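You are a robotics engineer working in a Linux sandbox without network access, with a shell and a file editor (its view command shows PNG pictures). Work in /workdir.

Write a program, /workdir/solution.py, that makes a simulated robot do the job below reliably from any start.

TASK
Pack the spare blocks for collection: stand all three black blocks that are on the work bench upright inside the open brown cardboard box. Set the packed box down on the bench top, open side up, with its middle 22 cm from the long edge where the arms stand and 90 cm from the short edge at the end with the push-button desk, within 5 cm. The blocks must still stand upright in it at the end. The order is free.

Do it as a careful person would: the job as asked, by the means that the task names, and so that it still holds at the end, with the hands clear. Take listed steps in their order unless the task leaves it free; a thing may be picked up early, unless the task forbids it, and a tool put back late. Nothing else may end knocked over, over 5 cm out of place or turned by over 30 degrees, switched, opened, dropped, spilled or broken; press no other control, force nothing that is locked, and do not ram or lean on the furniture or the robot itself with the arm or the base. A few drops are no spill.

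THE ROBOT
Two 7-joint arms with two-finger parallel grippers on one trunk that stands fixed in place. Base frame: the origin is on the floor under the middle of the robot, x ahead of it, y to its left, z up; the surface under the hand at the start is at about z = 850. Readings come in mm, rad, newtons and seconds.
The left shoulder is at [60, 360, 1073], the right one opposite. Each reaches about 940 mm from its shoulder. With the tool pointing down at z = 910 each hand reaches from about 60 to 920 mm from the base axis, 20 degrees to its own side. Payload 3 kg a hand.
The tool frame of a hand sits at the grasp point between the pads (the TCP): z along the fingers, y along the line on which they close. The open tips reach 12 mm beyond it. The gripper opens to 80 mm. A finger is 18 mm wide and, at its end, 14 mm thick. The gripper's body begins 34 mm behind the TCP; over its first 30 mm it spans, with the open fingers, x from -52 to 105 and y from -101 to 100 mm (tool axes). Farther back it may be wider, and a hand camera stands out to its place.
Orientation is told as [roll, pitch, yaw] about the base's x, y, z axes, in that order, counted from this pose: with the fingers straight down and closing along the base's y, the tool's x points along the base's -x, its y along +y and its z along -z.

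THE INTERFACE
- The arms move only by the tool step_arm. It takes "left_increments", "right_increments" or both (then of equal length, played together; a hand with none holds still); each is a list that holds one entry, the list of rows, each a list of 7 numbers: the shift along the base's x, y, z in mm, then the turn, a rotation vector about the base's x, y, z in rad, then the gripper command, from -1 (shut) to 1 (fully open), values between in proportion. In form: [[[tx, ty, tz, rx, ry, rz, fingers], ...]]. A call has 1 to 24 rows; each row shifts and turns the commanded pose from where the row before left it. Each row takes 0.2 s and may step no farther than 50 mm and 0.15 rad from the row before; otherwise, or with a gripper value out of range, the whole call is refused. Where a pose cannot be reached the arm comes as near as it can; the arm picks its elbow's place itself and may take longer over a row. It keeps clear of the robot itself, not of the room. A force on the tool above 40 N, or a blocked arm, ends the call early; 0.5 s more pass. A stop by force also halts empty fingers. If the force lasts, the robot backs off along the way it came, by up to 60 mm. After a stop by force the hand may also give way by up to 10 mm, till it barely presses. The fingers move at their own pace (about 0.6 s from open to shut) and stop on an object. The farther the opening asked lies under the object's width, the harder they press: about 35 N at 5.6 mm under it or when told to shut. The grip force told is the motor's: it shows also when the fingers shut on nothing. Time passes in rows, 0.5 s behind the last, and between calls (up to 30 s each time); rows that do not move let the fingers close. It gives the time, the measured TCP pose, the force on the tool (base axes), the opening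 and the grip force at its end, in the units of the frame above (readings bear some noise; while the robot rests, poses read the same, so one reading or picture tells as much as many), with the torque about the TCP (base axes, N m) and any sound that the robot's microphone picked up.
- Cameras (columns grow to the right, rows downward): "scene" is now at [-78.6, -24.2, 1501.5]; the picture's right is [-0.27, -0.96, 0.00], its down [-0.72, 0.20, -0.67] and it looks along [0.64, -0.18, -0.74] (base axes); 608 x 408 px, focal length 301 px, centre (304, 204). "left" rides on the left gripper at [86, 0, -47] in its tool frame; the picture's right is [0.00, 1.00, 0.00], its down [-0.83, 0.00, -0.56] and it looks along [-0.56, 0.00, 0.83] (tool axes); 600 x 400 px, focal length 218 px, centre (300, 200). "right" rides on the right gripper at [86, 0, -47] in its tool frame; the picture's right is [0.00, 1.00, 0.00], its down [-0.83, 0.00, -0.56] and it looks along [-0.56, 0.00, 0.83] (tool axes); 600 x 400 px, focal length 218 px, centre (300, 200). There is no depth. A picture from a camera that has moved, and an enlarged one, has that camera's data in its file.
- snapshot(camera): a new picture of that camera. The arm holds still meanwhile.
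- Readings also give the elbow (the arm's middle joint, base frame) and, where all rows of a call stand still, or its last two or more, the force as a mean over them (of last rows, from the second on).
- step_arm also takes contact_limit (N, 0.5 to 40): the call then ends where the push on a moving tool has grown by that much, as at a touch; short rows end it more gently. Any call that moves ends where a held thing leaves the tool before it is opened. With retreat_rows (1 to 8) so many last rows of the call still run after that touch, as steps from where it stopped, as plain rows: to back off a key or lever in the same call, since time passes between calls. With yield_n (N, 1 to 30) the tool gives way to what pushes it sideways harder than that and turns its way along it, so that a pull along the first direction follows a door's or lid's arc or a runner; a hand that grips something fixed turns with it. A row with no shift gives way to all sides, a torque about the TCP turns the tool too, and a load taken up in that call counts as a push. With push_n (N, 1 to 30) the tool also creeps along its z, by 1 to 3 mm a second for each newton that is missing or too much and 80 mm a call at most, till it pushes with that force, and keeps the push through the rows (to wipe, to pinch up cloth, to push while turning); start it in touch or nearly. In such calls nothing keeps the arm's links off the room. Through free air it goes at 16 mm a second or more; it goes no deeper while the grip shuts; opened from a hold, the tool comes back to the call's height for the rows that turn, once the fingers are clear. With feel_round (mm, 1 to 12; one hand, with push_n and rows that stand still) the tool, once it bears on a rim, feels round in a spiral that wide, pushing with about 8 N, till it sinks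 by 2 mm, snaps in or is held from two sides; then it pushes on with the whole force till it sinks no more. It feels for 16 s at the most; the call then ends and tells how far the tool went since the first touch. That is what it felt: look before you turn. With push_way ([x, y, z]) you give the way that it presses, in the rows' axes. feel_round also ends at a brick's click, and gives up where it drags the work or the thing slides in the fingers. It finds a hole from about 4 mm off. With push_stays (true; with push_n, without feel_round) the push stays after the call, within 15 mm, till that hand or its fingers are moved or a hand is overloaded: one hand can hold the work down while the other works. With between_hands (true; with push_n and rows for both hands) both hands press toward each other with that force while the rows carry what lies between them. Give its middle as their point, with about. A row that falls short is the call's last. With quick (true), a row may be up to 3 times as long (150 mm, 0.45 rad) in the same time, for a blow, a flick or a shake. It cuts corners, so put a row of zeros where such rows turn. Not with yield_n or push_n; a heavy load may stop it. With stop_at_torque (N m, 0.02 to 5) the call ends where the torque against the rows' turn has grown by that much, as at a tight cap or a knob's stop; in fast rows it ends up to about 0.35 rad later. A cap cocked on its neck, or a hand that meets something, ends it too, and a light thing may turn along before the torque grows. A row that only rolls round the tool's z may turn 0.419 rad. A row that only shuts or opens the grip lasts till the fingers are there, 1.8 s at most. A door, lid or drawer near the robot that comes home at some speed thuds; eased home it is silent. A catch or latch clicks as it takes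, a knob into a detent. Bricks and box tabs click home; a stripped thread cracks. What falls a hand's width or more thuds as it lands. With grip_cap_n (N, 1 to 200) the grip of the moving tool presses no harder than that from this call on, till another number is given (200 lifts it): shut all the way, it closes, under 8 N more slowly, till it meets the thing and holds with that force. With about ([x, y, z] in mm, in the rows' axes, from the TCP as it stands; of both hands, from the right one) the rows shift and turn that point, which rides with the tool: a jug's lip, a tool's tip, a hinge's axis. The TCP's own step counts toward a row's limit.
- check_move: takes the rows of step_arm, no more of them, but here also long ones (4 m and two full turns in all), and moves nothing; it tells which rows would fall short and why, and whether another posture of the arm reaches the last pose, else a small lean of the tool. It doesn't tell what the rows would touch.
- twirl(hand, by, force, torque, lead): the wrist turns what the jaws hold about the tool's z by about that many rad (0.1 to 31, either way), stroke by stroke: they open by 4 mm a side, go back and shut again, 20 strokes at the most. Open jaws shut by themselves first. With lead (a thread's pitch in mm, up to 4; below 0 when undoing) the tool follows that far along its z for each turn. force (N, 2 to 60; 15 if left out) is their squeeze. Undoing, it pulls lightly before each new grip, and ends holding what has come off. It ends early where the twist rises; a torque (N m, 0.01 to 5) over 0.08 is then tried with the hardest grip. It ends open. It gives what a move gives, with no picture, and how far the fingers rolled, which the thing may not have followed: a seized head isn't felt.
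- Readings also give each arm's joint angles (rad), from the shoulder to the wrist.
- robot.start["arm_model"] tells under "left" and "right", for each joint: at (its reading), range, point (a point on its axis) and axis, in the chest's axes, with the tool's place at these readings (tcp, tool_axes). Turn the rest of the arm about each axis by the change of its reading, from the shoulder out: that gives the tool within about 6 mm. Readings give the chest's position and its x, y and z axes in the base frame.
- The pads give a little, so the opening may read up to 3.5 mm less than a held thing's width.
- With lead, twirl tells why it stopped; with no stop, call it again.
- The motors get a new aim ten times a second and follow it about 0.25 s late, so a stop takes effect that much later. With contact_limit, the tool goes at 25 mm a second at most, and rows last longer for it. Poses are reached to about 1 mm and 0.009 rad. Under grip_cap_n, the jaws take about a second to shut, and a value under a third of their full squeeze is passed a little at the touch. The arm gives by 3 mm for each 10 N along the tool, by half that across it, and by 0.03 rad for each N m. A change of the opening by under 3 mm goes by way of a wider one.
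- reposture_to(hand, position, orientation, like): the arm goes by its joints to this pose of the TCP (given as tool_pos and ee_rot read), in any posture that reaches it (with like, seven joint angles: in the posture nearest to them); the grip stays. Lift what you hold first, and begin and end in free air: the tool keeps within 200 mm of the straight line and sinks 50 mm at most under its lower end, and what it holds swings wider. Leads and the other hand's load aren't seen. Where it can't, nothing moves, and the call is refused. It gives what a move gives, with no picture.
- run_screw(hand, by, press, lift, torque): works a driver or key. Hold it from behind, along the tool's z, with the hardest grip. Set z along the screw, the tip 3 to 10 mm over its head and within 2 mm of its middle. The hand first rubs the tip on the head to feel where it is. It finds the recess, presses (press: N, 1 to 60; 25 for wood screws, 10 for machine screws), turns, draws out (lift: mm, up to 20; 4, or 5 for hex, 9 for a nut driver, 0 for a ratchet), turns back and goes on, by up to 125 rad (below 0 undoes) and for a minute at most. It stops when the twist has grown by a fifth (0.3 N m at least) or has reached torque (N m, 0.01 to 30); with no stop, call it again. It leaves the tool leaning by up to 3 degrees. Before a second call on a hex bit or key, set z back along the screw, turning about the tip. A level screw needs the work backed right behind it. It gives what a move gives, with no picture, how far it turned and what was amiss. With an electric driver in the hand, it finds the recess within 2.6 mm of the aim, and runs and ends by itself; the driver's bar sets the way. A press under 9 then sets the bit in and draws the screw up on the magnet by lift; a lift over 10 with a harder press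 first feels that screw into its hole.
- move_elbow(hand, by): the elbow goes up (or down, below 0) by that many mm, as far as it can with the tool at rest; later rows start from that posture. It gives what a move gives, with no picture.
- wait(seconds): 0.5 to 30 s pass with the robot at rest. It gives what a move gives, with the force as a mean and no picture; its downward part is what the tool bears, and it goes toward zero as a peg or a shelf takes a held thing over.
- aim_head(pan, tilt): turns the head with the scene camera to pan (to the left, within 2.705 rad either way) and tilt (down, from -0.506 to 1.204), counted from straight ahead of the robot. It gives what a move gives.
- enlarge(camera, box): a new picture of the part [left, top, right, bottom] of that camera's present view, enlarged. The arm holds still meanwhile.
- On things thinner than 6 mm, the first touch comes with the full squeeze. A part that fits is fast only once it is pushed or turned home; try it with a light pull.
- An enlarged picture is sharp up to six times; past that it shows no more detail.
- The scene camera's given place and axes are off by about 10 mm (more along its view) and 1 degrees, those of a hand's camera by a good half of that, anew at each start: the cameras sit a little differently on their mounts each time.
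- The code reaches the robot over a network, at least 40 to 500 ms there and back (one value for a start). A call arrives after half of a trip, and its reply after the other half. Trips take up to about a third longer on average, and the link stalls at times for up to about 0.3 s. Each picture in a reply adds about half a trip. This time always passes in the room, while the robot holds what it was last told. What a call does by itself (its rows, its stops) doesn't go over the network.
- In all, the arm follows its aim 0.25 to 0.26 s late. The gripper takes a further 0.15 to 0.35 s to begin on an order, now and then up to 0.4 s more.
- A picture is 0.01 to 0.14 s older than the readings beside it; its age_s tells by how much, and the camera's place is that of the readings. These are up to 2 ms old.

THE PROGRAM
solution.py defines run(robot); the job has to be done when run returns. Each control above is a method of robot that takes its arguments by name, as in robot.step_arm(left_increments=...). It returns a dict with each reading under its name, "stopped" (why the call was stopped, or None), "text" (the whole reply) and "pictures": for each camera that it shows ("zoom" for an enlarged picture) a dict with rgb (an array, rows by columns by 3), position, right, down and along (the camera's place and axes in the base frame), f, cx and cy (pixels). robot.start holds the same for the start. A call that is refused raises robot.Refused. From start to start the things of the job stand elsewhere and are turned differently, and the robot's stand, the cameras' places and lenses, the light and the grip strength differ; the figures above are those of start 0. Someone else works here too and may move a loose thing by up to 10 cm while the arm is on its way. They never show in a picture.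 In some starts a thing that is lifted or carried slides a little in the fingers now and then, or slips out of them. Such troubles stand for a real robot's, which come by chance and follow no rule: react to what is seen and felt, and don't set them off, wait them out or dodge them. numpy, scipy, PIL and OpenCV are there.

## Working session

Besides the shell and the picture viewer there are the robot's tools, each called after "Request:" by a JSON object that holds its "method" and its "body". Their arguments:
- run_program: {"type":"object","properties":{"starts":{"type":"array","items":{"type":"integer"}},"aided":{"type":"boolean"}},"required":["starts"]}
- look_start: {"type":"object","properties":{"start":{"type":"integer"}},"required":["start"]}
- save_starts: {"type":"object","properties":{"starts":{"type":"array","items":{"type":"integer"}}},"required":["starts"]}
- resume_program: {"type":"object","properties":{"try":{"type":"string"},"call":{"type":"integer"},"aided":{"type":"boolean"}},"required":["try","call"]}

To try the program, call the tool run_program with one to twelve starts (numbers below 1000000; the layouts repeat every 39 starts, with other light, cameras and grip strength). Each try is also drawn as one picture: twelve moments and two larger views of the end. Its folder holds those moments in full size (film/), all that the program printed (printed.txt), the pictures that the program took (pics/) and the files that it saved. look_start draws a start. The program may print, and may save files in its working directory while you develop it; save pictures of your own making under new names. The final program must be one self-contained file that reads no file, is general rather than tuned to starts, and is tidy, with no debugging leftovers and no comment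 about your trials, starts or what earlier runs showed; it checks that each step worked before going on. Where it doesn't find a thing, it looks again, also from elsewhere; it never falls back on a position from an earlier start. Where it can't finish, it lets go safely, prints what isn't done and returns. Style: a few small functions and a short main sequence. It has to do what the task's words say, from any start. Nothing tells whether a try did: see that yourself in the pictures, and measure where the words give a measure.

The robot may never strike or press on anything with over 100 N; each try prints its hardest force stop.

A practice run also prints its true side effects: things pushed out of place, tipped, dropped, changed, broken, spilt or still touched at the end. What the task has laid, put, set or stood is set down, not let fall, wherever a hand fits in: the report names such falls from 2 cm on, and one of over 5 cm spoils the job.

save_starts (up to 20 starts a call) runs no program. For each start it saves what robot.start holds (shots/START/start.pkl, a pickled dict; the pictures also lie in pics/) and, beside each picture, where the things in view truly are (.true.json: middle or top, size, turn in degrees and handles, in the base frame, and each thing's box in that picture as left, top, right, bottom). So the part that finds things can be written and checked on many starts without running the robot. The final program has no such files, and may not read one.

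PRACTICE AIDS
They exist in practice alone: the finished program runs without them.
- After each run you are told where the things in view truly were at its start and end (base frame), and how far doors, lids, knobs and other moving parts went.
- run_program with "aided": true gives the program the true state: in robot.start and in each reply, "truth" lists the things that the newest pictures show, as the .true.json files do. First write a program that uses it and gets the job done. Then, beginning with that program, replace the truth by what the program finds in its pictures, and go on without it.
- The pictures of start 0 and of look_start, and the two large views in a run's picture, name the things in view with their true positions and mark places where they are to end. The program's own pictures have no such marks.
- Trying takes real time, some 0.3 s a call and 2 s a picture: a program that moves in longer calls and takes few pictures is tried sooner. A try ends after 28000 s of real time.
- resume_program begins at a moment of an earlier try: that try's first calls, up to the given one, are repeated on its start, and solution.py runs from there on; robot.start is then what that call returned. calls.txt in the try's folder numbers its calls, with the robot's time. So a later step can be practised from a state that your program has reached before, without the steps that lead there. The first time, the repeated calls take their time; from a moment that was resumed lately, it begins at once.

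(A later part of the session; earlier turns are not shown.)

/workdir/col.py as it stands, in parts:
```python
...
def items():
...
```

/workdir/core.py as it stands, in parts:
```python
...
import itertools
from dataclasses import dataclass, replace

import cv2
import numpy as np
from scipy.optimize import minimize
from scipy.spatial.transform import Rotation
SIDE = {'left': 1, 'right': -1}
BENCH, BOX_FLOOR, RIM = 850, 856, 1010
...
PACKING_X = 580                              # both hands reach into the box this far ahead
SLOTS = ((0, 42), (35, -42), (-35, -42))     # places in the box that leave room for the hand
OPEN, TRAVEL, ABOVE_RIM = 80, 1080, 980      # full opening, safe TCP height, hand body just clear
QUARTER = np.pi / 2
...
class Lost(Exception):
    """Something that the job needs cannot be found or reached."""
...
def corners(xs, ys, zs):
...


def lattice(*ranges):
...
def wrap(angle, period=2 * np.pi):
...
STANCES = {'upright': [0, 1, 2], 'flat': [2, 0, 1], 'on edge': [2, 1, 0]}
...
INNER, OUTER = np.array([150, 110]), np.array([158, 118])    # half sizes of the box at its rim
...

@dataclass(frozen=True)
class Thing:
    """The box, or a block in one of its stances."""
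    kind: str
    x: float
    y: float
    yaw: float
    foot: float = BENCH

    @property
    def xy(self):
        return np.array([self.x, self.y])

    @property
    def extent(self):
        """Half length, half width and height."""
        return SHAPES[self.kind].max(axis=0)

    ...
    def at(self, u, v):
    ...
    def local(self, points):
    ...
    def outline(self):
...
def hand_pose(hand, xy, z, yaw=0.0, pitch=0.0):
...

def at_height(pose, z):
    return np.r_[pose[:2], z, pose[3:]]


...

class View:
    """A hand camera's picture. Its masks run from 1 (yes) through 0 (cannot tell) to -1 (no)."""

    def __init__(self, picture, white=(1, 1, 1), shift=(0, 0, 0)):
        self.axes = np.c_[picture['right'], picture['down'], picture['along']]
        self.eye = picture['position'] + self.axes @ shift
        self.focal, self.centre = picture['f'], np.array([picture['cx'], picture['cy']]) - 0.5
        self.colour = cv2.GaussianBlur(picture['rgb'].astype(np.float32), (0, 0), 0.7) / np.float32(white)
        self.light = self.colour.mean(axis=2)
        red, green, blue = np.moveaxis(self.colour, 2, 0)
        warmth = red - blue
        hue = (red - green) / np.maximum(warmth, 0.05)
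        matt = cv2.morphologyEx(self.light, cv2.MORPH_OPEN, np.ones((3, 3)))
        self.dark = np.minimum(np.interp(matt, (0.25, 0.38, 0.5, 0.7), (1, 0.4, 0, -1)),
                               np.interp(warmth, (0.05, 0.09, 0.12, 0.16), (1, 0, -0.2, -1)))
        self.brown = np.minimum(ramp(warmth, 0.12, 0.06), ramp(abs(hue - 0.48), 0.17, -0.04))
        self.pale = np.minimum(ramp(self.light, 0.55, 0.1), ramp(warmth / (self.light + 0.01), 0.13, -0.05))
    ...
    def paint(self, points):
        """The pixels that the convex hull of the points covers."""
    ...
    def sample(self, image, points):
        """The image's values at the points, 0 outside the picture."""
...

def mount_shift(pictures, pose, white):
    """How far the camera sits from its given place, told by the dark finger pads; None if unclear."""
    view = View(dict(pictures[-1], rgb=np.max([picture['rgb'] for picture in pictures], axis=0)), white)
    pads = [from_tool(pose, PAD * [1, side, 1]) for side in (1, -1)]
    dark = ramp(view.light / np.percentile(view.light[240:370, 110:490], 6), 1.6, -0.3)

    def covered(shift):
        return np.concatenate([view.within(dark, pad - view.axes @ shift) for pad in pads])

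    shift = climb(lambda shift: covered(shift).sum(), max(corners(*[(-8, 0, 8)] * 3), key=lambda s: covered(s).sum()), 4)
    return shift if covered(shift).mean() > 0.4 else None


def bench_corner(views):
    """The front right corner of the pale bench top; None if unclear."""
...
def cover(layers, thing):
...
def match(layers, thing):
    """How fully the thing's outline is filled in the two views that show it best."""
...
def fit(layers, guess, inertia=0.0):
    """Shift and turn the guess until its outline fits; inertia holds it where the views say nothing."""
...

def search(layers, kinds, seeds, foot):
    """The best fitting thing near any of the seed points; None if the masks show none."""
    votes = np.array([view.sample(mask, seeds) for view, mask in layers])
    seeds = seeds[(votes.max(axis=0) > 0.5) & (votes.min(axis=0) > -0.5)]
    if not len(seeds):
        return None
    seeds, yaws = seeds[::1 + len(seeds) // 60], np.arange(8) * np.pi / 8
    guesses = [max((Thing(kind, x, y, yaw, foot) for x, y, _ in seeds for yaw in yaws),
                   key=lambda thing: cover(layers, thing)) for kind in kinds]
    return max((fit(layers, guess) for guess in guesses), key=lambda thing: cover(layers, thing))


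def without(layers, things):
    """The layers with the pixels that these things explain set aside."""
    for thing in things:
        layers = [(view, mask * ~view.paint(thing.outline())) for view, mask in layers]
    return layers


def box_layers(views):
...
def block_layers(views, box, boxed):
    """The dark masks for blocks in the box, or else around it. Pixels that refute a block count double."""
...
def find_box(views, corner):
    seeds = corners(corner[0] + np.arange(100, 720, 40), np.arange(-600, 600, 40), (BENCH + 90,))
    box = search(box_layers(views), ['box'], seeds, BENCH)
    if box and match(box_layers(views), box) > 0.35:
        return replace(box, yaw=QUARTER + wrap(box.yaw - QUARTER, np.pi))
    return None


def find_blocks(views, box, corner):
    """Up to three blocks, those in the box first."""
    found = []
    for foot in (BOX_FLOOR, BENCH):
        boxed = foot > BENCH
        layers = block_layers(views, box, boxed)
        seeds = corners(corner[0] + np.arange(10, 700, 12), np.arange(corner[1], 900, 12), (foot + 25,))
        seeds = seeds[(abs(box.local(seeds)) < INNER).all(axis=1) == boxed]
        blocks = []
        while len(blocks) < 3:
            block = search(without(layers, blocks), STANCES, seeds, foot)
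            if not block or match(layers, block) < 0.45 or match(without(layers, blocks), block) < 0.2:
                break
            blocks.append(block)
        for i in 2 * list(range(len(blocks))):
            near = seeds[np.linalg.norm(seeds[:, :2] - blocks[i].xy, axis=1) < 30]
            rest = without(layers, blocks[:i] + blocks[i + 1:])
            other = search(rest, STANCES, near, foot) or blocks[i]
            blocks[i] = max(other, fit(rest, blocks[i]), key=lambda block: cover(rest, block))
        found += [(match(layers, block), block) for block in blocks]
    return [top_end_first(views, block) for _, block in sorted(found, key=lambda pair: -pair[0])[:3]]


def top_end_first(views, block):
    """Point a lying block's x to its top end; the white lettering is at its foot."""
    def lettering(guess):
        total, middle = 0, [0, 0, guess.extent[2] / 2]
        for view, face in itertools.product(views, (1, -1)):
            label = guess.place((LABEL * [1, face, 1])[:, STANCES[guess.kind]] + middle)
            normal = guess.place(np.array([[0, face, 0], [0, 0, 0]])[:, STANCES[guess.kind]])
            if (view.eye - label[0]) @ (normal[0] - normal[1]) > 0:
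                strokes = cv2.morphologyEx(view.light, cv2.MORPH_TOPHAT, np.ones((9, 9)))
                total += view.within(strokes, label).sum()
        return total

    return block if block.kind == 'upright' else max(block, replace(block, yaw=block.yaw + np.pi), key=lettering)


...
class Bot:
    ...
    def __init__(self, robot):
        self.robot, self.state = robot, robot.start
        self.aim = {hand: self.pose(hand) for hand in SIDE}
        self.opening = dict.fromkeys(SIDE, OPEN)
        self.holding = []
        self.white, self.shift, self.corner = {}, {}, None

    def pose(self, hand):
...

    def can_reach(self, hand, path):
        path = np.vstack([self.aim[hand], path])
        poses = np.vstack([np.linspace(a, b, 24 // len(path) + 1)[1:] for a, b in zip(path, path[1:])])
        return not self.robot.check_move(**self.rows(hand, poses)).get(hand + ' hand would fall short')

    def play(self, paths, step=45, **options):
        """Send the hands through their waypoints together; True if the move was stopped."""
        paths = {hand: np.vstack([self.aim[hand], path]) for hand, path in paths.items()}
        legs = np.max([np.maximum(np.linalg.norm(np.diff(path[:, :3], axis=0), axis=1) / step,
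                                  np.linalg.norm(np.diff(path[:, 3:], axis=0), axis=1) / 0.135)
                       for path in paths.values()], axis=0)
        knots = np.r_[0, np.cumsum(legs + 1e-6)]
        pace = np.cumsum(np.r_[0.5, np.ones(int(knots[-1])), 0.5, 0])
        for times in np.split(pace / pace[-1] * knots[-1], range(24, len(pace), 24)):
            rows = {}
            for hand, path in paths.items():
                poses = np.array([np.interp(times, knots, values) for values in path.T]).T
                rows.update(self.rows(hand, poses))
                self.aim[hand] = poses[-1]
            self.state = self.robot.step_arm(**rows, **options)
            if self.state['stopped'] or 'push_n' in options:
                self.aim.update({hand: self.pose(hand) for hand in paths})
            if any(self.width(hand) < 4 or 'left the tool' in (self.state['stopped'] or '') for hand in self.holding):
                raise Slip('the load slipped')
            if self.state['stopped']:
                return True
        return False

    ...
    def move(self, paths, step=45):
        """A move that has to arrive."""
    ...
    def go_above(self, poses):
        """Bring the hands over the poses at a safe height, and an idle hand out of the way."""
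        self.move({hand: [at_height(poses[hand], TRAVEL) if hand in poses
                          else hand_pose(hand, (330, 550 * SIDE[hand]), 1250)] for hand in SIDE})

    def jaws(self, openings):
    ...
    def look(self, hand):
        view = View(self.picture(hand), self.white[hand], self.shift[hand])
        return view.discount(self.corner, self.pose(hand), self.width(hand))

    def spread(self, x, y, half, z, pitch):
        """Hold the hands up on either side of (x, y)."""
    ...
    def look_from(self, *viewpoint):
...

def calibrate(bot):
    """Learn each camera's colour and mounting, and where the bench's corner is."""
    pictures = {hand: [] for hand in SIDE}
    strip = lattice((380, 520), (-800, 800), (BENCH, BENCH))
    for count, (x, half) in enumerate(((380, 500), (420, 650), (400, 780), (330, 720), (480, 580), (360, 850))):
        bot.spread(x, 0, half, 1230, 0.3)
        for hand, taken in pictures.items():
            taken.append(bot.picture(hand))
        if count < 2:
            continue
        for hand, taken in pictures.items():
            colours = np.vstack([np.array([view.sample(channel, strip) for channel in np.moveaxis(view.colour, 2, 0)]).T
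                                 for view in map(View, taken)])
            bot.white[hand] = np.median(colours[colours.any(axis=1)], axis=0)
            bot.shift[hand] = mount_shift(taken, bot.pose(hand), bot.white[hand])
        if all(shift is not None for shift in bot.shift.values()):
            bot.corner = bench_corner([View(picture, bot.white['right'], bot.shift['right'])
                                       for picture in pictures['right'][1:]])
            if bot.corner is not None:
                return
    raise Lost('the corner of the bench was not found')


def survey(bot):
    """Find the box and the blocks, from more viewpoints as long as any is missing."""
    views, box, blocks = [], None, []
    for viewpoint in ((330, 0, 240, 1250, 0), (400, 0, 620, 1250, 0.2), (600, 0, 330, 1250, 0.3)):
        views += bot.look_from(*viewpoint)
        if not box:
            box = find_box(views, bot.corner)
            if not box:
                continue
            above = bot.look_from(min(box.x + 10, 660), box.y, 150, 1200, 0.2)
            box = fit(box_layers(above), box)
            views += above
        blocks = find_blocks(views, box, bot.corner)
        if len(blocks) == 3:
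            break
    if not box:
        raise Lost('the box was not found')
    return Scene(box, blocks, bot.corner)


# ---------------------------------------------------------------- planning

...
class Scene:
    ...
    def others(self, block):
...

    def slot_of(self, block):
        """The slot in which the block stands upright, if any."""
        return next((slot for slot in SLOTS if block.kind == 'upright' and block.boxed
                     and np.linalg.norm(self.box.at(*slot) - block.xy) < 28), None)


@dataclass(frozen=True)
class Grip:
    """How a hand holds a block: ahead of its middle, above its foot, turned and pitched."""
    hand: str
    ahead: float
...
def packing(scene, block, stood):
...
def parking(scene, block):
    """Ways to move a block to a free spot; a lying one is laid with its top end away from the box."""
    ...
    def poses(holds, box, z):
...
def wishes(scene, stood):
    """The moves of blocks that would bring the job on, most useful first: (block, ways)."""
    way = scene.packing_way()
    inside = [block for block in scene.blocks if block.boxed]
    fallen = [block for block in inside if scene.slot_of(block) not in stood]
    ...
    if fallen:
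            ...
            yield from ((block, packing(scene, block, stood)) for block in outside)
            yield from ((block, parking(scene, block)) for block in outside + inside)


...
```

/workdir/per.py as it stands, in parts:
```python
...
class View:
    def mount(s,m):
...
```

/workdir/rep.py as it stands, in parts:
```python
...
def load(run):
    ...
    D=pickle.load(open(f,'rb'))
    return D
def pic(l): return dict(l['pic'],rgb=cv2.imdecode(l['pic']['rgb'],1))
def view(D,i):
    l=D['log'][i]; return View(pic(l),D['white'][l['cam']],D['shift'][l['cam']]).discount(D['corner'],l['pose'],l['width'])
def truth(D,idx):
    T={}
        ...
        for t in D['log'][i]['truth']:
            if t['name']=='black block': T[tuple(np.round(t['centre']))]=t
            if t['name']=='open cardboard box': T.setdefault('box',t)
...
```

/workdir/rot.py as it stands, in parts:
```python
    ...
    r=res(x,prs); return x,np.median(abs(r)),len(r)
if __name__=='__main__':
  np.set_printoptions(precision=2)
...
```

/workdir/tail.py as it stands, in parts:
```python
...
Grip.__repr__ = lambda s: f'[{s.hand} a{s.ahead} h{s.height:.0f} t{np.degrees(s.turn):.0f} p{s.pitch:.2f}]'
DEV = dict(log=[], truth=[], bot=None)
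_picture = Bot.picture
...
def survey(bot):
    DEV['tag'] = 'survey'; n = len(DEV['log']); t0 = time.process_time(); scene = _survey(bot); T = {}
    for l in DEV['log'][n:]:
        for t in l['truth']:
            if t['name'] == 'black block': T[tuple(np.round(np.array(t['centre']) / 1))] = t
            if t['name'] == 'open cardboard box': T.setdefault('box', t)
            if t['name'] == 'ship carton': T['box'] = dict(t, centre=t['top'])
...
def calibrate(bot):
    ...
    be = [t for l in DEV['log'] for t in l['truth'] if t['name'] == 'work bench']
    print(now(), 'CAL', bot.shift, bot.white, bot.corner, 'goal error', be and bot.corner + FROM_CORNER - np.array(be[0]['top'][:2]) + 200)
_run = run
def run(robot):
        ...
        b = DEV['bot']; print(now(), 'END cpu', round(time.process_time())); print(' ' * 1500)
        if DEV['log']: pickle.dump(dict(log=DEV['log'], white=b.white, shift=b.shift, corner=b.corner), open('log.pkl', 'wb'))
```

```bash
cd /workdir; cp core.py core_v1.py; python - <<'E'
s=open('core.py').read()
s=s.replace("from scipy.optimize import minimize","from scipy.optimize import least_squares, minimize")
s=s.replace('''class View:
    """A hand camera's picture. Its masks run from 1 (yes) through 0 (cannot tell) to -1 (no)."""

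    def __init__(self, picture, white=(1, 1, 1), shift=(0, 0, 0)):
        self.axes = np.c_[picture['right'], picture['down'], picture['along']]
        self.eye = picture['position'] + self.axes @ shift
        self.focal, self.centre = picture['f'], np.array([picture['cx'], picture['cy']]) - 0.5
        self.colour = cv2.GaussianBlur(picture['rgb'].astype(np.float32), (0, 0), 0.7) / np.float32(white)
''','''@dataclass
class Camera:
    """The bench's colour in a hand camera, and how the camera is turned and shifted on its mount."""
    white: tuple = (1, 1, 1)
    turn: tuple = (0, 0, 0)
    shift: tuple = (0, 0, 0)


class View:
    """A hand camera's picture. Its masks run from 1 (yes) through 0 (cannot tell) to -1 (no)."""

    def __init__(self, picture, camera):
        self.axes = np.c_[picture['right'], picture['down'], picture['along']] @ Rotation.from_rotvec(camera.turn).as_matrix()
        self.eye = picture['position'] + self.axes @ camera.shift
        self.focal, self.centre = picture['f'], np.array([picture['cx'], picture['cy']]) - 0.5
        self.colour = cv2.GaussianBlur(picture['rgb'].astype(np.float32), (0, 0), 0.7) / np.float32(camera.white)
''')
s=s.replace('''def mount_shift(pictures, pose, white):
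    """How far the camera sits from its given place, told by the dark finger pads; None if unclear."""
    view = View(dict(pictures[-1], rgb=np.max([picture['rgb'] for picture in pictures], axis=0)), white)
''','''def mount_turn(pictures):
    """How the camera is turned on its mount: the rays to a feature seen twice have to meet."""
    sift, sights, pairs = cv2.SIFT_create(contrastThreshold=0.02, enable_precise_upscale=True), [], []
    for picture in pictures:
        view, (spots, looks) = View(picture, Camera()), sift.detectAndCompute(picture['rgb'], None)
        sights.append((view, np.array([[*(spot.pt - view.centre) / view.focal, 1] for spot in spots]), looks))
    for (one, rays, looks), (other, other_rays, other_looks) in itertools.combinations(sights, 2):
        i, j = np.array([(best.queryIdx, best.trainIdx) for best, second in cv2.BFMatcher().knnMatch(
            looks, other_looks, k=2) if best.distance < 0.7 * second.distance]).T
        moved = np.linalg.norm(rays[i] - other_rays[j], axis=1) > 0.05
        pairs.append((one, rays[i[moved]], other, other_rays[j[moved]]))

    def misses(turn):
        matrix, pixels = Rotation.from_rotvec(turn).as_matrix(), [50 * turn]
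        for one, rays, other, other_rays in pairs:
            normals = np.cross(rays @ (one.axes @ matrix).T, other.eye - one.eye)
            miss = np.sum(normals * (other_rays @ (other.axes @ matrix).T), axis=1) / np.linalg.norm(normals, axis=1)
            pixels.append(miss * other.focal)
        return np.concatenate(pixels)

    rough = least_squares(misses, np.zeros(3), loss='cauchy', f_scale=2).x
    return least_squares(misses, rough, loss='cauchy', f_scale=0.4).x


def mount_shift(pictures, pose, camera):
    """How far the camera sits from its given place, told by the dark finger pads; None if unclear."""
    view = View(dict(pictures[-1], rgb=np.max([picture['rgb'] for picture in pictures], axis=0)), camera)
''')
s=s.replace("self.white, self.shift, self.corner = {}, {}, None","self.cameras, self.corner = {}, None")
s=s.replace("View(self.picture(hand), self.white[hand], self.shift[hand])","View(self.picture(hand), self.cameras[hand])")
a=s.index("def calibrate(bot)"); b=s.index("def survey(bot)")
s=s[:a]+'''def calibrate(bot):
    """Learn each camera's colour and mounting, and where the bench's corner is."""
    pictures = {hand: [] for hand in SIDE}
    strip = lattice((380, 520), (-800, 800), (BENCH, BENCH))
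    for count, (x, half, z) in enumerate(((430, 520, 1250), (430, 560, 1110), (420, 660, 1180), (400, 780, 1230),
                                          (330, 720, 1250), (480, 620, 1230), (360, 850, 1200))):
        bot.spread(x, 0, half, z, 0.3)
        for hand, taken in pictures.items():
            taken.append(bot.picture(hand))
        if count < 3:
            continue
        for hand, taken in pictures.items():
            views = [View(picture, Camera()) for picture in taken]
            colours = np.hstack([[view.sample(view.colour[..., i], strip) for i in range(3)] for view in views])
            camera = Camera(np.median(colours[:, colours.any(axis=0)], axis=1), mount_turn(taken))
            bot.cameras[hand] = replace(camera, shift=mount_shift(taken, bot.pose(hand), camera))
        if all(camera.shift is not None for camera in bot.cameras.values()):
            bot.corner = bench_corner([View(picture, bot.cameras['right']) for picture in pictures['right'][2:]])
            if bot.corner is not None:
                return
    raise Lost('the corner of the bench was not found')


'''+s[b:]
open('core.py','w').write(s)
s=open('tail.py').read()
s=s.replace("bot.shift, bot.white, bot.corner,","[(np.degrees(c.turn).round(2).tolist(), c.shift) for c in bot.cameras.values()], bot.corner,")
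s=s.replace("white=b.white, shift=b.shift,","cameras={h: vars(c) for h, c in b.cameras.items()},")
open('tail.py','w').write(s)
s=open('rep.py').read()
s=s.replace("""    return D
""","""    if 'cameras' in D: D['cams']={h:Camera(**c) for h,c in D['cameras'].items()}
    else:
        M=pickle.load(open('rot.pkl','rb')); D['cams']={}
        for h in SIDE:
            L=[l for l in D['log'] if l['cam']==h and l['tag']=='cal']
            c=Camera(D['white'][h],np.radians(M[run,h][:3])); c.shift=mount_shift([pic(l) for l in L],L[-1]['pose'],c); D['cams'][h]=c
    return D
def surveys(D):
    G=[];cur=[]
    for i,l in enumerate(D['log']):
        if l['tag']=='survey':
            if abs(l['pose'][0]-330)<3 and l['cam']=='left' and cur: G.append(cur); cur=[]
            cur.append(i)
    return G+[cur]
def as_thing(t):
    h = t['foot_top_z'][1] - t['foot_top_z'][0]
    kind = 'upright' if t['tilt'] < 4 else 'flat' if abs(t['tilt'] - 90) < 4 and h < 42 else 'on edge' if abs(t['tilt'] - 90) < 4 and abs(h - 72) < 4 else None
    if kind is None or t['foot_top_z'][0]>860: return None
    return Thing(kind,*t['centre'][:2],np.radians(t['yaw']+(90 if kind=='flat' else 0)),856 if t['foot_top_z'][0]>853 else 850)
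""").replace("D['white'][l['cam']],D['shift'][l['cam']]","D['cams'][l['cam']]")
open('rep.py','w').write(s)
E
cat > t.py <<'E'
from rep import *
def union(layers,things):
    return sum(m[np.any([v.paint(t.outline()) for t in things],axis=0)].sum() for v,m in layers) if things else 0
for run in ('013_start0','013_start2','013_start5'):
    D=load(run); print(run,D['cams'])
    for g in surveys(D)[:16]:
        idx=g[:4]; V=[view(D,i) for i in idx]; box,T=truth(D,g); B=[as_thing(t) for t in T]
        if None in B: continue
        bx=fit(box_layers(V[2:]),box)
        F=find_blocks(V,bx,D['corner'])
        errs=[]
        for b in B:
            f=min(F,key=lambda f:np.linalg.norm(f.xy-b.xy)); errs.append(f"{f.xy-b.xy} {np.degrees(wrap(f.yaw-b.yaw,np.pi)):.0f} {'' if f.kind==b.kind else 'KIND'}{'in' if b.boxed else ''} m{match(block_layers(V,bx,b.boxed),b):.2f}")
        L=block_layers(V,bx,True)
        print(g[0],bx.xy-box.xy,errs,round(union(L,[b for b in B if b.boxed])),round(union(L,[b for b in F if b.boxed])))
E
python t.py
```

```text
013_start0 {'left': Camera(white=array([174.8, 163.6, 143.8], dtype=float32), turn=array([-0.,  0., -0.]), shift=array([ 4.1,  2.3, -1.4])), 'right': Camera(white=array([187.2, 178.9, 158.2], dtype=float32), turn=array([-0.,  0., -0.]), shift=array([-3. ,  1.6,  0.1]))}
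6 [ 1.8 -0.3] ['[-1.5 -0.4] -2  m0.60', '[ 0.8 -0.6] -4  m0.62', '[-1.6 -0.4] -3  m0.78'] 0 0
12 [ 1.7 -0.4] ['[0.2 0.1] -2  m0.61', '[-1.4  0.1] -0  m0.63', '[-1.6 -0.8] -4  m0.79'] 0 0
18 [ 2.1 -1. ] ['[-0.9  0.3] 10  m0.64', '[-0.7  0.1] 2  m0.67', '[-1.1 -0.1] -2  m0.81'] 0 0
24 [ 1.7 -0.8] ['[-0.6 -0.9] 10  m0.53', '[-1.2 -0.1] 0  m0.68', '[-2.  -0.3] -2  m0.79'] 0 0
29 [ 0.1 -1.2] ['[1.5 3.7] 4  m0.58', '[0.7 0.6] 1  m0.62', '[0.8 0.3] -2  m0.77'] 0 0
36 [ 0.3 -1.1] ['[0.5 3.1] 4  m0.57', '[2.5 0.5] 2  m0.56', '[-118.5  434.5] 3 in m0.35'] 1622 0
47 [ 0.5 -1.4] ['[  3.3 -31.9] -90 KINDin m0.54', '[ 2.1 -0.1] 1  m0.63', '[ 3.3 41.1] -89 KINDin m0.58'] 6066 5539
57 [ 0.6 -1. ] ['[  2.6 -33.9] -88 KINDin m0.53', '[ 3.2 -0.2] 1  m0.60', '[ 2.6 39.1] -87 KINDin m0.52'] 5489 5332
65 [ 2.  -0.9] ['[ 6.7 -0.4] -3 in m0.60', '[3.6 0.1] 3  m0.62', '[3.  2.5] 4 in m0.48'] 5902 6513
71 [ 2.2 -0.6] ['[ 5.7 -2.4] -9 in m0.61', '[3.2 0.3] 4  m0.61', '[4.8 3.9] 8 in m0.48'] 5864 6393
75 [ 0.8 -0.9] ['[ -4.9 -28.6] 82 KINDin m0.59', '[3.1 0.1] 2  m0.62', '[26.1 38.4] 82 KINDin m0.42'] 5151 4435
81 [ 2.2 -1.3] ['[ -4.5 -22. ] 82 in m0.58', '[2.7 0.4] 3  m0.59', '[5.9 5.9] 12 in m0.53'] 6282 6404
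85 [ 2.1 -1. ] ['[ 5.4 -1.1] -4 in m0.62', '[ 3.2 -0.1] 3  m0.61', '[2.2 1.6] 2 in m0.49'] 6398 6954
89 [ 1.1 -0.5] ['[ 5.7 -0.9] -1 in m0.64', '[2.9 0.6] 4  m0.62', '[4.  3.7] 6 in m0.50'] 6200 6805
95 [ 1.3 -0.6] ['[ 4.1 -2. ] -8 in m0.59', '[ 2.6 -0.3] 4  m0.67', '[2.3 1.7] 5 in m0.52'] 6210 6702
102 [ 1.2 -0.3] ['[ 5.5 -1.9] -4 in m0.55', '[3.1 0.9] 3  m0.60', '[4.5 3.1] 8 in m0.45'] 5605 6186
013_start2 {'left': Camera(white=array([186.2, 173.9, 159.7], dtype=float32), turn=array([ 0., -0.,  0.]), shift=array([ 7.3, -6.9, -1.1])), 'right': Camera(white=array([200.5, 187. , 170.6], dtype=float32), turn=array([-0., -0.,  0.]), shift=array([-2.5, -1.7,  7. ]))}
6 [5.1 0.1] ['[ 1.4 -1.1] -5  m0.77', '[ 1.5 -0.9] 1  m0.64', '[-0.5  0.8] 1  m0.90', '[-47.5  90.8] -66  m-1.53'] 0 0
18 [5.1 0.8] ['[2.5 0.1] 5  m0.76', '[ 1.2 -0. ] 2  m0.69', '[-0.5  1.3] 0  m0.85'] 0 0
24 [5.2 0.6] ['[ 2.7 -0.1] 5  m0.75', '[-0.4  1.5] -1  m0.86', '[0.  1.3] -0  m0.86'] 0 0
29 [2.3 1. ] ['[ 3.  -0.7] 0  m0.72', '[0.7 1.3] 0  m0.82', '[0.3 1.4] 0  m0.79', '[-122.7 -279.6] 0 in m-1.97'] -14200 0
42 [2.7 0.9] ['[ 2.5 -0.7] -0  m0.72', '[0.2 0.2] -4  m0.78', '[ 6.8 -0.2] -1 in m0.56'] 2942 3425
48 [2.7 1.3] ['[ 2.9 -0.7] 0  m0.70', '[-0.   0.2] -4  m0.83', '[ 6.3 -0.5] -1 in m0.55'] 3086 3553
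55 [2.6 1.2] ['[  6.7 -33.8] -87 in m0.52', '[1.2 0. ] -1  m0.77', '[-0.3 35.2] -87 in m0.62', '[1.2 1. ] -1  m0.79'] 6068 5617
70 [2.8 1. ] ['[  5.  -36.7] -88 in m0.75', '[6.3 0.3] -1 in m0.46', '[-1.  32.3] -88 in m0.73'] 10896 9550
74 [2.9 1.6] ['[ 1.7 -1.8] -4 in m0.73', '[3.6 0.5] -0 in m0.52', '[2.9 2.9] -1 in m0.71'] 11293 12057
78 [2.8 1.2] ['[ 19.8 -29.5] -88 in m0.71', '[17.   3.2] 6 KINDin m0.44', '[-7.2 24.5] -86 in m0.70'] 10321 9662
82 [1.8 0.5] ['[-1.2 -2. ] -1 in m0.65', '[3.7 0.7] 0 in m0.55', '[6.  1.1] -1 in m0.69'] 11114 11758
88 [1.6 0.3] ['[ 3.7 -1.6] -6 in m0.65', '[0.8 0.4] -1 in m0.60', '[3.9 1.7] -1 in m0.70', '[ 1.7 -0.6] -7 in m0.65', '[3.9 2.7] -1 in m0.69'] 11836 12757
96 [1.8 0.2] ['[ 2.  -0.2] -1 in m0.67', '[2.5 0.3] -1 in m0.62', '[1.  3.9] 5 in m0.62'] 12049 12566
100 [2.1 1.1] ['[ 1.  -0.4] 2 in m0.72', '[2.4 0.3] -2 in m0.62', '[0.2 3.6] 6 in m0.61'] 11314 11730
104 [1.8 0.4] ['[ 1.5 -1.6] 2 in m0.64', '[2.  0.2] -1 in m0.61', '[0.7 2.5] 5 in m0.59'] 11622 12144
108 [2.5 0.3] ['[2.7 0.4] 0 in m0.70', '[2.2 0.3] -2 in m0.64', '[0.6 2. ] 2 in m0.64'] 12854 13250
013_start5 {'left': Camera(white=array([171.4, 166.1, 155.5], dtype=float32), turn=array([-0.,  0.,  0.]), shift=array([-4.6,  0.8,  8.2])), 'right': Camera(white=array([232.3, 219.5, 200.3], dtype=float32), turn=array([-0.,  0., -0.]), shift=array([ 5.7, -2.2,  2.4]))}
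6 [ 2.1 -0. ] ['[0.2 0.5] 5  m0.68', '[-0.9 -1.8] 0  m0.79', '[ 0.5 -1.4] 2  m0.75'] 0 0
12 [ 2.1 -0.2] ['[0.6 0.2] 6  m0.67', '[-0.8 -1.1] -0  m0.81', '[-0.9 -0.5] 0  m0.86'] 0 0
18 [2.4 0.5] ['[-0.1 -0.9] 5  m0.65', '[-2.8  1.1] 5  m0.68', '[-0.2 -0.1] 1  m0.86'] 0 0
23 [1.4 1.1] ['[ 0.4 -0.1] 5  m0.58', '[0.5 2. ] 3  m0.70', '[ 1.5 -0.6] -2  m0.85'] 0 0
30 [1.3 1.4] ['[-0.1 -0.2] 6  m0.58', '[-1.5  1.8] 5  m0.71', '[ 3.4 -0.2] 0 in m0.64'] 3815 4030
35 [0.5 1.5] ['[ 0.6 -0.5] 6  m0.59', '[-2.7  1.5] 1  m0.71', '[ 3.9 -0. ] 3 in m0.63'] 3802 4105
39 [1.6 1.3] ['[-0.9 -1.3] 6  m0.61', '[0.6 2.4] 2  m0.74', '[1.2 0.6] -5 in m0.53'] 3628 3885
45 [1.4 0.9] ['[-0.2 -0.1] 6  m0.59', '[0.5 1.2] 0  m0.70', '[1.8 0.3] 2 in m0.65'] 3792 3917
52 [1.8 0.6] ['[-0.4 -0.9] 6  m0.55', '[ 16.4 -28.4] 88 in m0.70', '[-6.8 34.6] 88 KINDin m0.69'] 8244 7875
58 [1.8 0.8] ['[-0.4 -1.6] 6  m0.60', '[  4.5 -28.9] 87 KINDin m0.73', '[-1.5 41.1] 89 KINDin m0.76'] 8816 6463
64 [1.5 0.9] ['[ 0.2 -0.5] 6  m0.57', '[-15.4 -19.3] 25 KINDin m0.81', '[20.6 17.7] 26 KINDin m0.71'] 8255 6319
74 [1.5 2. ] ['[-0.3 -0.5] 5  m0.54', '[-14.7 -20.1] 25 KINDin m0.80', '[20.3 16.9] 26 KINDin m0.68'] 7785 6103
83 [1.8 1.7] ['[-0.5 -1.2] 6  m0.52', '[-13.7 -19.9] 27 KINDin m0.77', '[21.3 17.1] 28 KINDin m0.64'] 7278 5855
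87 [1.7 1.6] ['[-0.5 -1.4] 6  m0.56', '[-14.1 -21. ] 36 KINDin m0.78', '[27.9 27. ] 37 KINDin m0.63'] 8173 6024
91 [1.6 1.3] ['[-1.1 -2.1] 6  m0.58', '[ 1.4 -1.3] 4 in m0.80', '[3.6 2.9] 6 in m0.78'] 9225 9687
95 [1.4 0.9] ['[-0.4 -1.2] 6  m0.57', '[2.4 0. ] 5 in m0.67', '[3.2 2.5] 6 in m0.75'] 9400 9974
```

```bash
cd /workdir; python - <<'E'
s=open('core.py').read()
def rep(a,b):
    global s
    assert s.count(a)==1,(s.count(a),a)
    s=s.replace(a,b)
def between(a,b,new):
    global s
    i=s.index(a); j=s.index(b,i); s=s[:i]+new+s[j:]
rep("SLOTS = ((0, 42), (35, -42), (-35, -42)) ","SLOTS = ((0, 44), (36, -44), (-36, -44)) ")
between("def search(layers","def without(",'''def search(layers, kinds, seeds, foot, tries=1):
    """The best fitting thing near any of the seed points; None if the masks show none."""
    votes = np.array([view.sample(mask, seeds) for view, mask in layers])
    seeds = seeds[(votes.max(axis=0) > 0.5) & (votes.min(axis=0) > -0.5)]
    if not len(seeds):
        return None
    score, fits = partial(cover, layers), []
    for kind in kinds:
        guesses = [max((Thing(kind, x, y, yaw, foot) for x, y, _ in seeds[::1 + len(seeds) // 60]), key=score)
                   for yaw in np.arange(8) * np.pi / 8]
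        fits += [fit(layers, guess) for guess in sorted(guesses, key=score)[-tries:]]
    return max(fits, key=score)


''')
rep("from dataclasses import dataclass, replace\n","from dataclasses import dataclass, replace\nfrom functools import partial\n")
rep("search(box_layers(views), ['box'], seeds, BENCH)","search(box_layers(views), ['box'], seeds, BENCH, tries=8)")
between("def find_blocks(","def top_end_first(",'''def arrange(layers, seeds, foot, blocks):
    """Add blocks, up to three, while dark pixels call for them; then revise each beside the others."""
    while len(blocks) < 3:
        block = search(without(layers, blocks), STANCES, seeds, foot)
        if not block or match(layers, block) < 0.3 or match(without(layers, blocks), block) < 0.15:
            break
        blocks = blocks + [block]
    for i in list(range(len(blocks))) * min(len(blocks), 2):
        near = seeds[np.linalg.norm(seeds[:, :2] - blocks[i].xy, axis=1) < 30]
        rest = without(layers, blocks[:i] + blocks[i + 1:])
        blocks[i] = max(search(rest, STANCES, near, foot) or blocks[i], fit(rest, blocks[i]), key=partial(cover, rest))
    return blocks


def find_blocks(views, box, corner):
    """The three blocks, or as many of them as the views show."""
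    def explained(blocks):
        return sum(cover(without(inside, blocks[:i]), block) - 150 for i, block in enumerate(blocks))

    inside, outside = block_layers(views, box, True), block_layers(views, box, False)
    seeds = corners(corner[0] + np.arange(10, 700, 12), np.arange(corner[1], 900, 12), (BENCH + 28,))
    boxed = (abs(box.local(seeds)) < INNER).all(axis=1)
    slots = [Thing('upright', *box.at(*slot), box.yaw + QUARTER, BOX_FLOOR) for slot in SLOTS]
    starts = {(), tuple(block for block in slots if match(inside, block) > 0.2)}
    found = [(match(inside, block), block) for block in max(
        (arrange(inside, seeds[boxed], BOX_FLOOR, list(start)) for start in starts), key=explained)]
    found += [(match(outside, block), block) for block in arrange(outside, seeds[~boxed], BENCH, [])]
    return [top_end_first(views, block) for score, block in sorted(found, key=lambda pair: -pair[0])[:3] if score > 0.3]


''')
between("    def can_reach(","    def play(",'''    def can_reach(self, hand, path):
        """Whether the hand can follow the path while the other one makes way."""
        rows = {}
        for arm in SIDE:
            stops = np.vstack([self.aim[arm], path if arm == hand else [rest_pose(arm)] * len(path)])
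            rows.update(self.rows(arm, np.vstack([np.linspace(a, b, 24 // len(path) + 1)[1:]
                                                  for a, b in zip(stops, stops[1:])])))
        return not self.robot.check_move(**rows).get(hand + ' hand would fall short')

''')
rep('''        self.move({hand: [at_height(poses[hand], TRAVEL) if hand in poses
                          else hand_pose(hand, (330, 550 * SIDE[hand]), 1250)] for hand in SIDE})
''','''        self.move({hand: [at_height(poses[hand], TRAVEL) if hand in poses else rest_pose(hand)] for hand in SIDE})
''')
rep('''def at_height(pose''','''def rest_pose(hand):
    return hand_pose(hand, (330, 550 * SIDE[hand]), 1250)


def at_height(pose''')
between("def survey(bot)","# ---------------------------------------------------------------- planning",'''def look_into(bot, box):
    """Views of the box from both sides and from straight above."""
    x, hand = min(box.x + 10, 660), 'left' if box.y > 0 else 'right'
    views = bot.look_from(x, box.y, 150, 1200, 0.2)
    bot.spread(x, box.y - 150 * SIDE[hand], 150, 1200, 0.2)
    return views + [bot.look(hand)]


def survey(bot):
    """Find the box and the blocks, from more viewpoints as long as any is missing."""
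    views, box, blocks = [], None, []
    for viewpoint in ((330, 0, 240, 1250, 0), (400, 0, 620, 1250, 0.2), (600, 0, 330, 1250, 0.3)):
        views += bot.look_from(*viewpoint)
        if not box:
            rough = find_box(views, bot.corner)
            above = look_into(bot, rough) if rough else []
            box = rough and find_box(above, bot.corner)
            views += above
        blocks = find_blocks(views, box, bot.corner) if box else []
        if len(blocks) == 3:
            break
    if not box:
        raise Lost('the box was not found')
    return Scene(box, blocks, bot.corner)


''')
rep('''    def slot_of(self, block):
        """The slot in which the block stands upright, if any."""
        return next((slot for slot in SLOTS if block.kind == 'upright' and block.boxed
                     and np.linalg.norm(self.box.at(*slot) - block.xy) < 28), None)
''','''    def slot_of(self, block):
        """The slot in which the block stands upright, if any."""
        return next((slot for slot in SLOTS if block.kind == 'upright' and block.boxed
                     and np.linalg.norm(self.box.at(*slot) - block.xy) < 28), None)

    def askew(self, block):
        """How far a standing block's ends are from where its slot would have them."""
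        turn = wrap(block.yaw - self.box.yaw - QUARTER, np.pi)
        return np.linalg.norm(self.box.at(*self.slot_of(block)) - block.xy) + 30 * abs(turn)
''')
rep('''            yield from ((block, parking(scene, block)) for block in outside + inside)
''','''            yield from ((block, packing(scene, block, stood - {scene.slot_of(block)}))
                        for block in inside if scene.askew(block) > 10)
''')
open('core.py','w').write(s)
s=open('tail.py').read()
rep("    DEV['tag'] = 'survey';","    DEV['n'] = DEV.get('n', 0) + 1\n    if DEV['n'] > LIMIT: raise Lost('practice limit')\n    DEV['tag'] = 'survey';")
rep("DEV = dict(","LIMIT = 16\nDEV = dict(")
rep("""            if t['name'] == 'black block': T[tuple(np.round(np.array(t['centre']) / 1))] = t
""","""            if t['name'] == 'black block' and not any(k != 'box' and np.linalg.norm(np.subtract(k, t['centre'])) < 10 for k in T): T[tuple(t['centre'])] = t
""")
open('tail.py','w').write(s)
s=open('rep.py').read()
rep("if t['name']=='black block': T[tuple(np.round(t['centre']))]=t","if t['name']=='black block' and not any(k != 'box' and np.linalg.norm(np.subtract(k, t['centre'])) < 10 for k in T): T[tuple(t['centre'])]=t")
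open('rep.py','w').write(s)
E
cat > bench.py <<'E'
import sys
from rep import *
from multiprocessing import Pool
def one(a):
    run,n=a; D=load(run); out=[]
    for g in surveys(D)[:n]:
        m=5 if 'cameras' in D else 4
        idx=g[:m]; V=[view(D,i) for i in idx]; box,T=truth(D,g); B=[as_thing(t) for t in T]
        if box is None or len(idx)<m: continue
        t0=time.process_time()
        rough=find_box(V[:2],D['corner']); bx=find_box(V[2:],D['corner'])
        if not bx or not rough: out.append(f'{run} {g[0]} NOBOX {rough} {bx}'); continue
        F=find_blocks(V,bx,D['corner'])
        errs=[]
        for b,t in zip(B,T):
            if b is None: errs.append(f"ODD {t['centre']} {t['tilt']} -> {min(F,key=lambda f:np.linalg.norm(f.xy-t['centre'][:2]),default=None)}"); continue
            f=min(F,key=lambda f:np.linalg.norm(f.xy-b.xy),default=replace(b,x=0))
            bad=f.kind!=b.kind or np.linalg.norm(f.xy-b.xy)>9
            errs.append(f"{'BAD '+str(b)+str(f) if bad else ''}{b.kind[0]}{'i' if b.boxed else ''}{f.xy-b.xy} {np.degrees(wrap(f.yaw-b.yaw,np.pi)):.0f} m{match(block_layers(V,bx,b.boxed),f):.2f}")
        out.append(f"{run} {g[0]} rough {np.linalg.norm(rough.xy-box.xy):.0f} {match(box_layers(V[:2]),rough):.2f} box {bx.xy-box.xy} {np.degrees(wrap(bx.yaw-box.yaw,np.pi)):.1f} {match(box_layers(V[2:]),bx):.2f} | {'; '.join(errs)} n{len(F)} {time.process_time()-t0:.1f}s")
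    return out
if __name__=='__main__':
    cv2.setNumThreads(0)
    for o in Pool(2).imap(one,[(r,int(sys.argv[1])) for r in sys.argv[2:]]): print('\n'.join(o),flush=True)
E
OMP_NUM_THREADS=1 python bench.py 18 013_start0 013_start2 013_start5
```

```text
013_start0 6 rough 5 0.48 box [ 2.4 -0.1] 0.1 0.86 | u[-1.5 -0.4] -2 m0.63; u[ 0.8 -0.6] -4 m0.70; u[-1.6 -0.4] -3 m0.83 n3 3.6s
013_start0 12 rough 5 0.49 box [ 2.1 -0.5] 0.0 0.85 | u[0.4 1.2] -0 m0.63; u[-1.4  0.1] -0 m0.66; u[-1.6 -0.8] -4 m0.86 n3 3.6s
013_start0 18 rough 5 0.50 box [ 2.1 -1. ] -0.1 0.84 | u[-0.8  0.2] 10 m0.72; u[-0.7  0.1] 2 m0.66; u[-1.1 -0.1] -2 m0.87 n3 3.4s
013_start0 24 rough 5 0.49 box [ 1.7 -0.9] -0.0 0.85 | u[-0.6 -0.9] 10 m0.66; u[-1.2 -0.1] 0 m0.69; u[-2.  -0.3] -2 m0.84 n3 3.3s
013_start0 29 rough 4 0.83 box [ 0.1 -1.3] -0.3 0.96 | u[1.5 3.7] 4 m0.65; u[0.7 0.6] 1 m0.65; u[0.8 0.3] -2 m0.77 n3 3.6s
013_start0 36 rough 4 0.78 box [ 0.4 -1.3] -0.3 0.90 | u[0.5 3.1] 4 m0.63; u[2.5 0.5] 2 m0.57; ui[7.8 0.4] 2 m0.42 n3 3.2s
013_start0 47 rough 5 0.72 box [ 0.5 -1.2] -0.3 0.83 | ui[ 6.7 -0.8] -4 m0.60; u[ 2.1 -0.3] 1 m0.65; ui[7.1 5.5] 13 m0.70 n3 4.8s
013_start0 57 rough 4 0.72 box [ 0.6 -1.5] -0.3 0.84 | ui[ 6.6 -3.3] -12 m0.63; u[ 3.1 -0.2] 1 m0.62; BAD <upright 620 -76 -1 in><upright 627 -71 193 in>ui[7.4 5.3] 14 m0.67 n3 3.4s
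013_start0 65 rough 4 0.73 box [ 2.  -0.9] -0.2 0.85 | ui[ 5.8 -1.1] -4 m0.65; u[3.6 0.2] 3 m0.65; ui[3.  2.5] 4 m0.51 n3 4.2s
013_start0 71 rough 3 0.72 box [ 2.  -0.7] -0.2 0.85 | ui[ 7.2 -1.1] -4 m0.65; u[3.2 0.3] 4 m0.64; ui[4.3 3. ] 6 m0.52 n3 4.9s
013_start0 75 rough 3 0.73 box [ 0.8 -1.3] -0.3 0.85 | BAD <upright 619 -3 0 in><upright 623 -21 51 in>ui[  4.  -18.4] 51 m0.85; u[ 3.3 -0.2] 1 m0.65; BAD <upright 588 -70 0 in><upright 613 -24 89 in>ui[24.6 46.5] 89 m0.87 n3 5.0s
013_start0 81 rough 4 0.72 box [ 2.  -1.2] -0.2 0.84 | ui[ 4.8 -0.7] 2 m0.63; u[2.6 0.5] 3 m0.66; ui[3.3 1.3] 4 m0.56 n3 4.4s
013_start0 85 rough 2 0.72 box [ 2.1 -1. ] -0.2 0.83 | ui[ 5.2 -0.4] -2 m0.66; u[ 3.2 -0.1] 3 m0.65; ui[2.1 1.6] 2 m0.53 n3 5.2s
013_start0 89 rough 3 0.73 box [ 1.  -0.3] 0.2 0.81 | ui[ 5.5 -0.7] -2 m0.69; u[2.9 0.6] 4 m0.65; ui[2.5 3.1] 3 m0.57 n3 4.9s
013_start0 95 rough 4 0.72 box [ 1.2 -0.5] 0.2 0.83 | ui[ 5.5 -1.2] -3 m0.65; u[ 2.6 -0.3] 4 m0.71; ui[2.2 0.9] 4 m0.52 n3 4.5s
013_start0 102 rough 4 0.73 box [ 1.4 -0.2] 0.1 0.85 | ui[ 6.1 -0.7] -2 m0.61; u[3.  0.9] 4 m0.64; ui[4.2 2.8] 7 m0.48 n3 4.7s
013_start0 108 rough 4 0.73 box [ 0.6 -0.8] 0.6 0.82 | ui[ 4.3 -1.5] -12 m0.57; u[ 3.7 -0.1] -0 m0.67; ui[2.6 2.2] 9 m0.51 n3 4.8s
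013_start0 116 rough 5 0.73 box [ 0.7 -0.4] 0.4 0.88 | BAD <upright 629 -29 -4 in><upright 617 -48 80 in>ui[-12.2 -19.2] 84 m0.85; u[2.9 0.5] 1 m0.64; ODD [593.0, -81.0, 907.0] 23 -> <on edge 622 -59 45 in> n3 3.9s
013_start2 6 rough 7 0.62 box [5.5 0.3] 0.3 0.88 | u[ 1.4 -1.1] -5 m0.78; u[1.  0.6] 2 m0.68; u[0.3 1.2] 2 m0.89; BAD <upright 502 -255 0><upright 455 -164 115>u[-46.7  91.2] -65 m0.89 n3 3.6s
013_start2 18 rough 8 0.62 box [5.1 0.5] 0.2 0.87 | u[2.5 0.1] 5 m0.77; u[1.1 0.1] 2 m0.72; u[-0.6  1.3] 0 m0.87 n3 3.6s
013_start2 24 rough 8 0.61 box [5.4 0.6] 0.2 0.88 | u[ 2.7 -0.1] 5 m0.77; u[-0.7  1.6] -1 m0.88; u[0.1 1.4] -0 m0.86 n3 3.5s
013_start2 29 rough 5 0.87 box [2.5 1. ] -0.4 0.95 | u[ 3.  -0.7] 0 m0.75; u[0.5 0.8] -2 m0.82; u[0.4 1.3] 0 m0.82; BAD <upright 625 26 0 in><upright 502 -254 0>ui[-122.6 -279.7] 0 m0.00 n3 3.3s
013_start2 42 rough 6 0.81 box [2.7 0.9] -0.6 0.86 | u[ 2.6 -0.5] 1 m0.73; u[0.2 0.2] -4 m0.78; ui[ 6.8 -0.2] -1 m0.65 n3 3.7s
013_start2 48 rough 7 0.76 box [2.6 1.2] -0.4 0.88 | u[ 3.  -0.6] 2 m0.72; u[-0.2  0. ] -3 m0.83; ui[ 8.  -0.3] -1 m0.63 n3 3.7s
013_start2 55 rough 7 0.76 box [2.6 1.1] -0.7 0.85 | BAD <upright 618 95 0 in><upright 621 74 104 in>ui[  3.3 -21. ] -76 m0.80; u[1.4 0. ] -0 m0.77; BAD <upright 625 26 0 in><upright 633 72 74 in>ui[ 7.7 46.4] 74 m0.81 n3 4.7s
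013_start2 70 rough 8 0.75 box [2.7 1. ] -0.6 0.77 | ui[ 1.3 -2.2] -2 m0.76; ui[5.3 0.4] -0 m0.61; ui[0.9 2.9] -6 m0.77 n3 5.5s
013_start2 74 rough 7 0.75 box [2.5 1.5] -0.4 0.74 | ui[ 1.7 -1.8] -4 m0.73; ui[3.6 0.5] -0 m0.62; ui[2.9 2.9] -1 m0.77 n3 6.1s
013_start2 78 rough 7 0.75 box [2.7 1.3] -0.5 0.80 | ui[-1.1 -2.5] -2 m0.74; ui[4.5 0.5] -1 m0.56; ui[2. 2.] -2 m0.78 n3 4.9s
013_start2 82 rough 8 0.75 box [2.  0.7] -0.1 0.77 | ui[-1.4 -2.2] -1 m0.68; ui[3.5 0.6] 1 m0.63; ui[6.1 1.2] -0 m0.76 n3 6.8s
013_start2 88 rough 7 0.75 box [1.6 0.3] 0.1 0.77 | ui[ 3.7 -1.6] -6 m0.66; ui[0.8 0.4] -2 m0.61; ui[3.9 1.7] -1 m0.77 n3 5.7s
013_start2 96 rough 7 0.76 box [1.8 0.2] -0.2 0.77 | ui[ 2.1 -0.3] -1 m0.69; ui[2.5 0.3] -1 m0.65; ui[0.2 3.5] 7 m0.68 n3 5.5s
013_start2 100 rough 6 0.76 box [2.3 0.8] 0.1 0.77 | ui[ 2.1 -0.1] 2 m0.73; ui[2.4 0.2] -2 m0.66; ui[0.2 3.5] 6 m0.69 n3 4.9s
013_start2 104 rough 7 0.79 box [1.6 0.6] -0.2 0.78 | ui[ 1.  -1.7] 1 m0.69; ui[2.  0.3] -1 m0.65; ui[0.7 2.6] 5 m0.66 n3 5.3s
013_start2 108 rough 6 0.76 box [2.5 0.3] -0.0 0.76 | ui[2.8 0.2] 1 m0.71; ui[2.1 0.3] -1 m0.68; ui[0.4 1.9] 2 m0.70 n3 6.1s
013_start2 112 rough 5 0.78 box [1.6 0.2] -0.2 0.74 | ui[ 2.7 -0. ] -2 m0.69; ui[ 1.9 -0.2] -1 m0.70; ui[0.6 2.2] 4 m0.70 n3 5.4s
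013_start2 120 rough 6 0.79 box [ 2.1 -0.2] -0.0 0.76 | ui[ 1.7 -0.1] -2 m0.66; ui[2.  0.1] -1 m0.67; ui[-0.4  1.3] 2 m0.66 n3 5.0s
013_start5 6 rough 5 0.50 box [ 2. -0.] 0.1 0.79 | u[0.2 0.5] 5 m0.68; u[-0.9 -1.8] 0 m0.80; u[ 0.5 -1.4] 2 m0.76 n3 3.5s
013_start5 12 rough 5 0.49 box [ 1.9 -0.1] 0.1 0.78 | u[0.6 0.2] 6 m0.68; u[-0.8 -1.1] -0 m0.83; u[-0.9 -0.5] 0 m0.88 n3 3.0s
013_start5 18 rough 5 0.50 box [2.3 0.4] 0.0 0.79 | u[-0.1 -0.9] 5 m0.68; u[-2.8  1.1] 5 m0.81; u[-0.2 -0.1] 1 m0.87 n3 3.2s
013_start5 23 rough 6 0.84 box [1.4 1. ] 0.0 0.92 | u[ 0.4 -0.1] 5 m0.61; u[0.5 2. ] 3 m0.75; u[ 1.5 -0.6] -2 m0.86 n3 3.2s
013_start5 30 rough 5 0.78 box [1.6 1.4] 0.1 0.86 | u[-0.1 -0.2] 6 m0.59; u[-1.5  1.8] 5 m0.77; ui[ 3.4 -0.2] 0 m0.67 n3 3.3s
013_start5 35 rough 6 0.78 box [0.9 1.9] 0.2 0.85 | u[-0.1 -1. ] 6 m0.61; u[-2.7  1.5] 1 m0.80; ui[3.7 0. ] 1 m0.69 n3 3.5s
013_start5 39 rough 5 0.80 box [1.4 1.2] 0.1 0.82 | u[-0.9 -1.3] 6 m0.63; u[0.6 2.4] 2 m0.76; ui[1.2 0.6] -5 m0.58 n3 3.7s
013_start5 45 rough 4 0.80 box [1.5 0.8] 0.3 0.82 | u[-0.2 -0.1] 6 m0.63; u[0.5 1.2] 0 m0.75; ui[1.8 0.3] 2 m0.66 n3 4.2s
013_start5 52 rough 5 0.75 box [1.8 1. ] 0.2 0.77 | u[-0.6 -1.1] 6 m0.63; ui[ 2.9 -0.3] -1 m0.73; ui[2.9 2.7] 4 m0.77 n3 4.0s
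013_start5 58 rough 6 0.73 box [1.8 0.9] 0.3 0.77 | u[-0.2 -0.8] 6 m0.63; ui[ 3.8 -0.5] 2 m0.77; ui[2.7 2.1] 7 m0.80 n3 4.2s
013_start5 64 rough 5 0.75 box [1.6 0.5] 0.2 0.78 | u[ 0.2 -1. ] 6 m0.61; ui[ 3.2 -0.2] 2 m0.80; ui[2.8 1.4] 2 m0.77 n3 4.3s
013_start5 74 rough 6 0.77 box [1.5 2. ] 0.3 0.81 | u[-0.3 -0.5] 5 m0.55; ui[ 3.  -0.6] -1 m0.81; ui[2.6 2.3] 4 m0.73 n3 3.9s
013_start5 83 rough 6 0.77 box [1.8 1.6] 0.4 0.76 | u[-0.5 -1.2] 6 m0.62; ui[ 1.5 -0.9] 1 m0.80; ui[3.5 2.7] 5 m0.75 n3 4.1s
013_start5 87 rough 5 0.75 box [1.7 1.6] 0.4 0.80 | BAD <upright 586 299 50><upright 598 4 187 in>u[  12.  -295.3] -43 m0.00; ui[ 3.  -0.3] 3 m0.79; ui[0.3 2.9] 1 m0.69 n3 3.6s
013_start5 91 rough 5 0.77 box [1.4 1.3] -0.2 0.79 | u[-1.1 -2.1] 6 m0.61; ui[ 2.2 -1.1] 4 m0.83; ui[3.5 2.6] 7 m0.84 n3 4.8s
013_start5 95 rough 6 0.78 box [1.4 0.7] -0.1 0.79 | u[-0.2 -0.5] 6 m0.64; ui[2.4 0.1] 5 m0.74; ui[3.3 3. ] 8 m0.81 n3 4.9s
013_start5 101 rough 5 0.78 box [1.  1.4] 0.0 0.82 | BAD <upright 586 299 50><upright 557 11 205 in>u[ -28.9 -287.9] -25 m0.00; ui[ 0.9 -1. ] 6 m0.74; ui[3.8 2.4] 5 m0.76 n3 4.8s
013_start5 107 rough 5 0.77 box [1.5 0.4] -0.0 0.73 | BAD <upright 586 299 50><upright 557 11 205 in>u[ -29.1 -287.6] -25 m0.00; ui[ 0.9 -0.6] 6 m0.77; ui[3.1 2. ] 6 m0.82 n3 4.7s
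```

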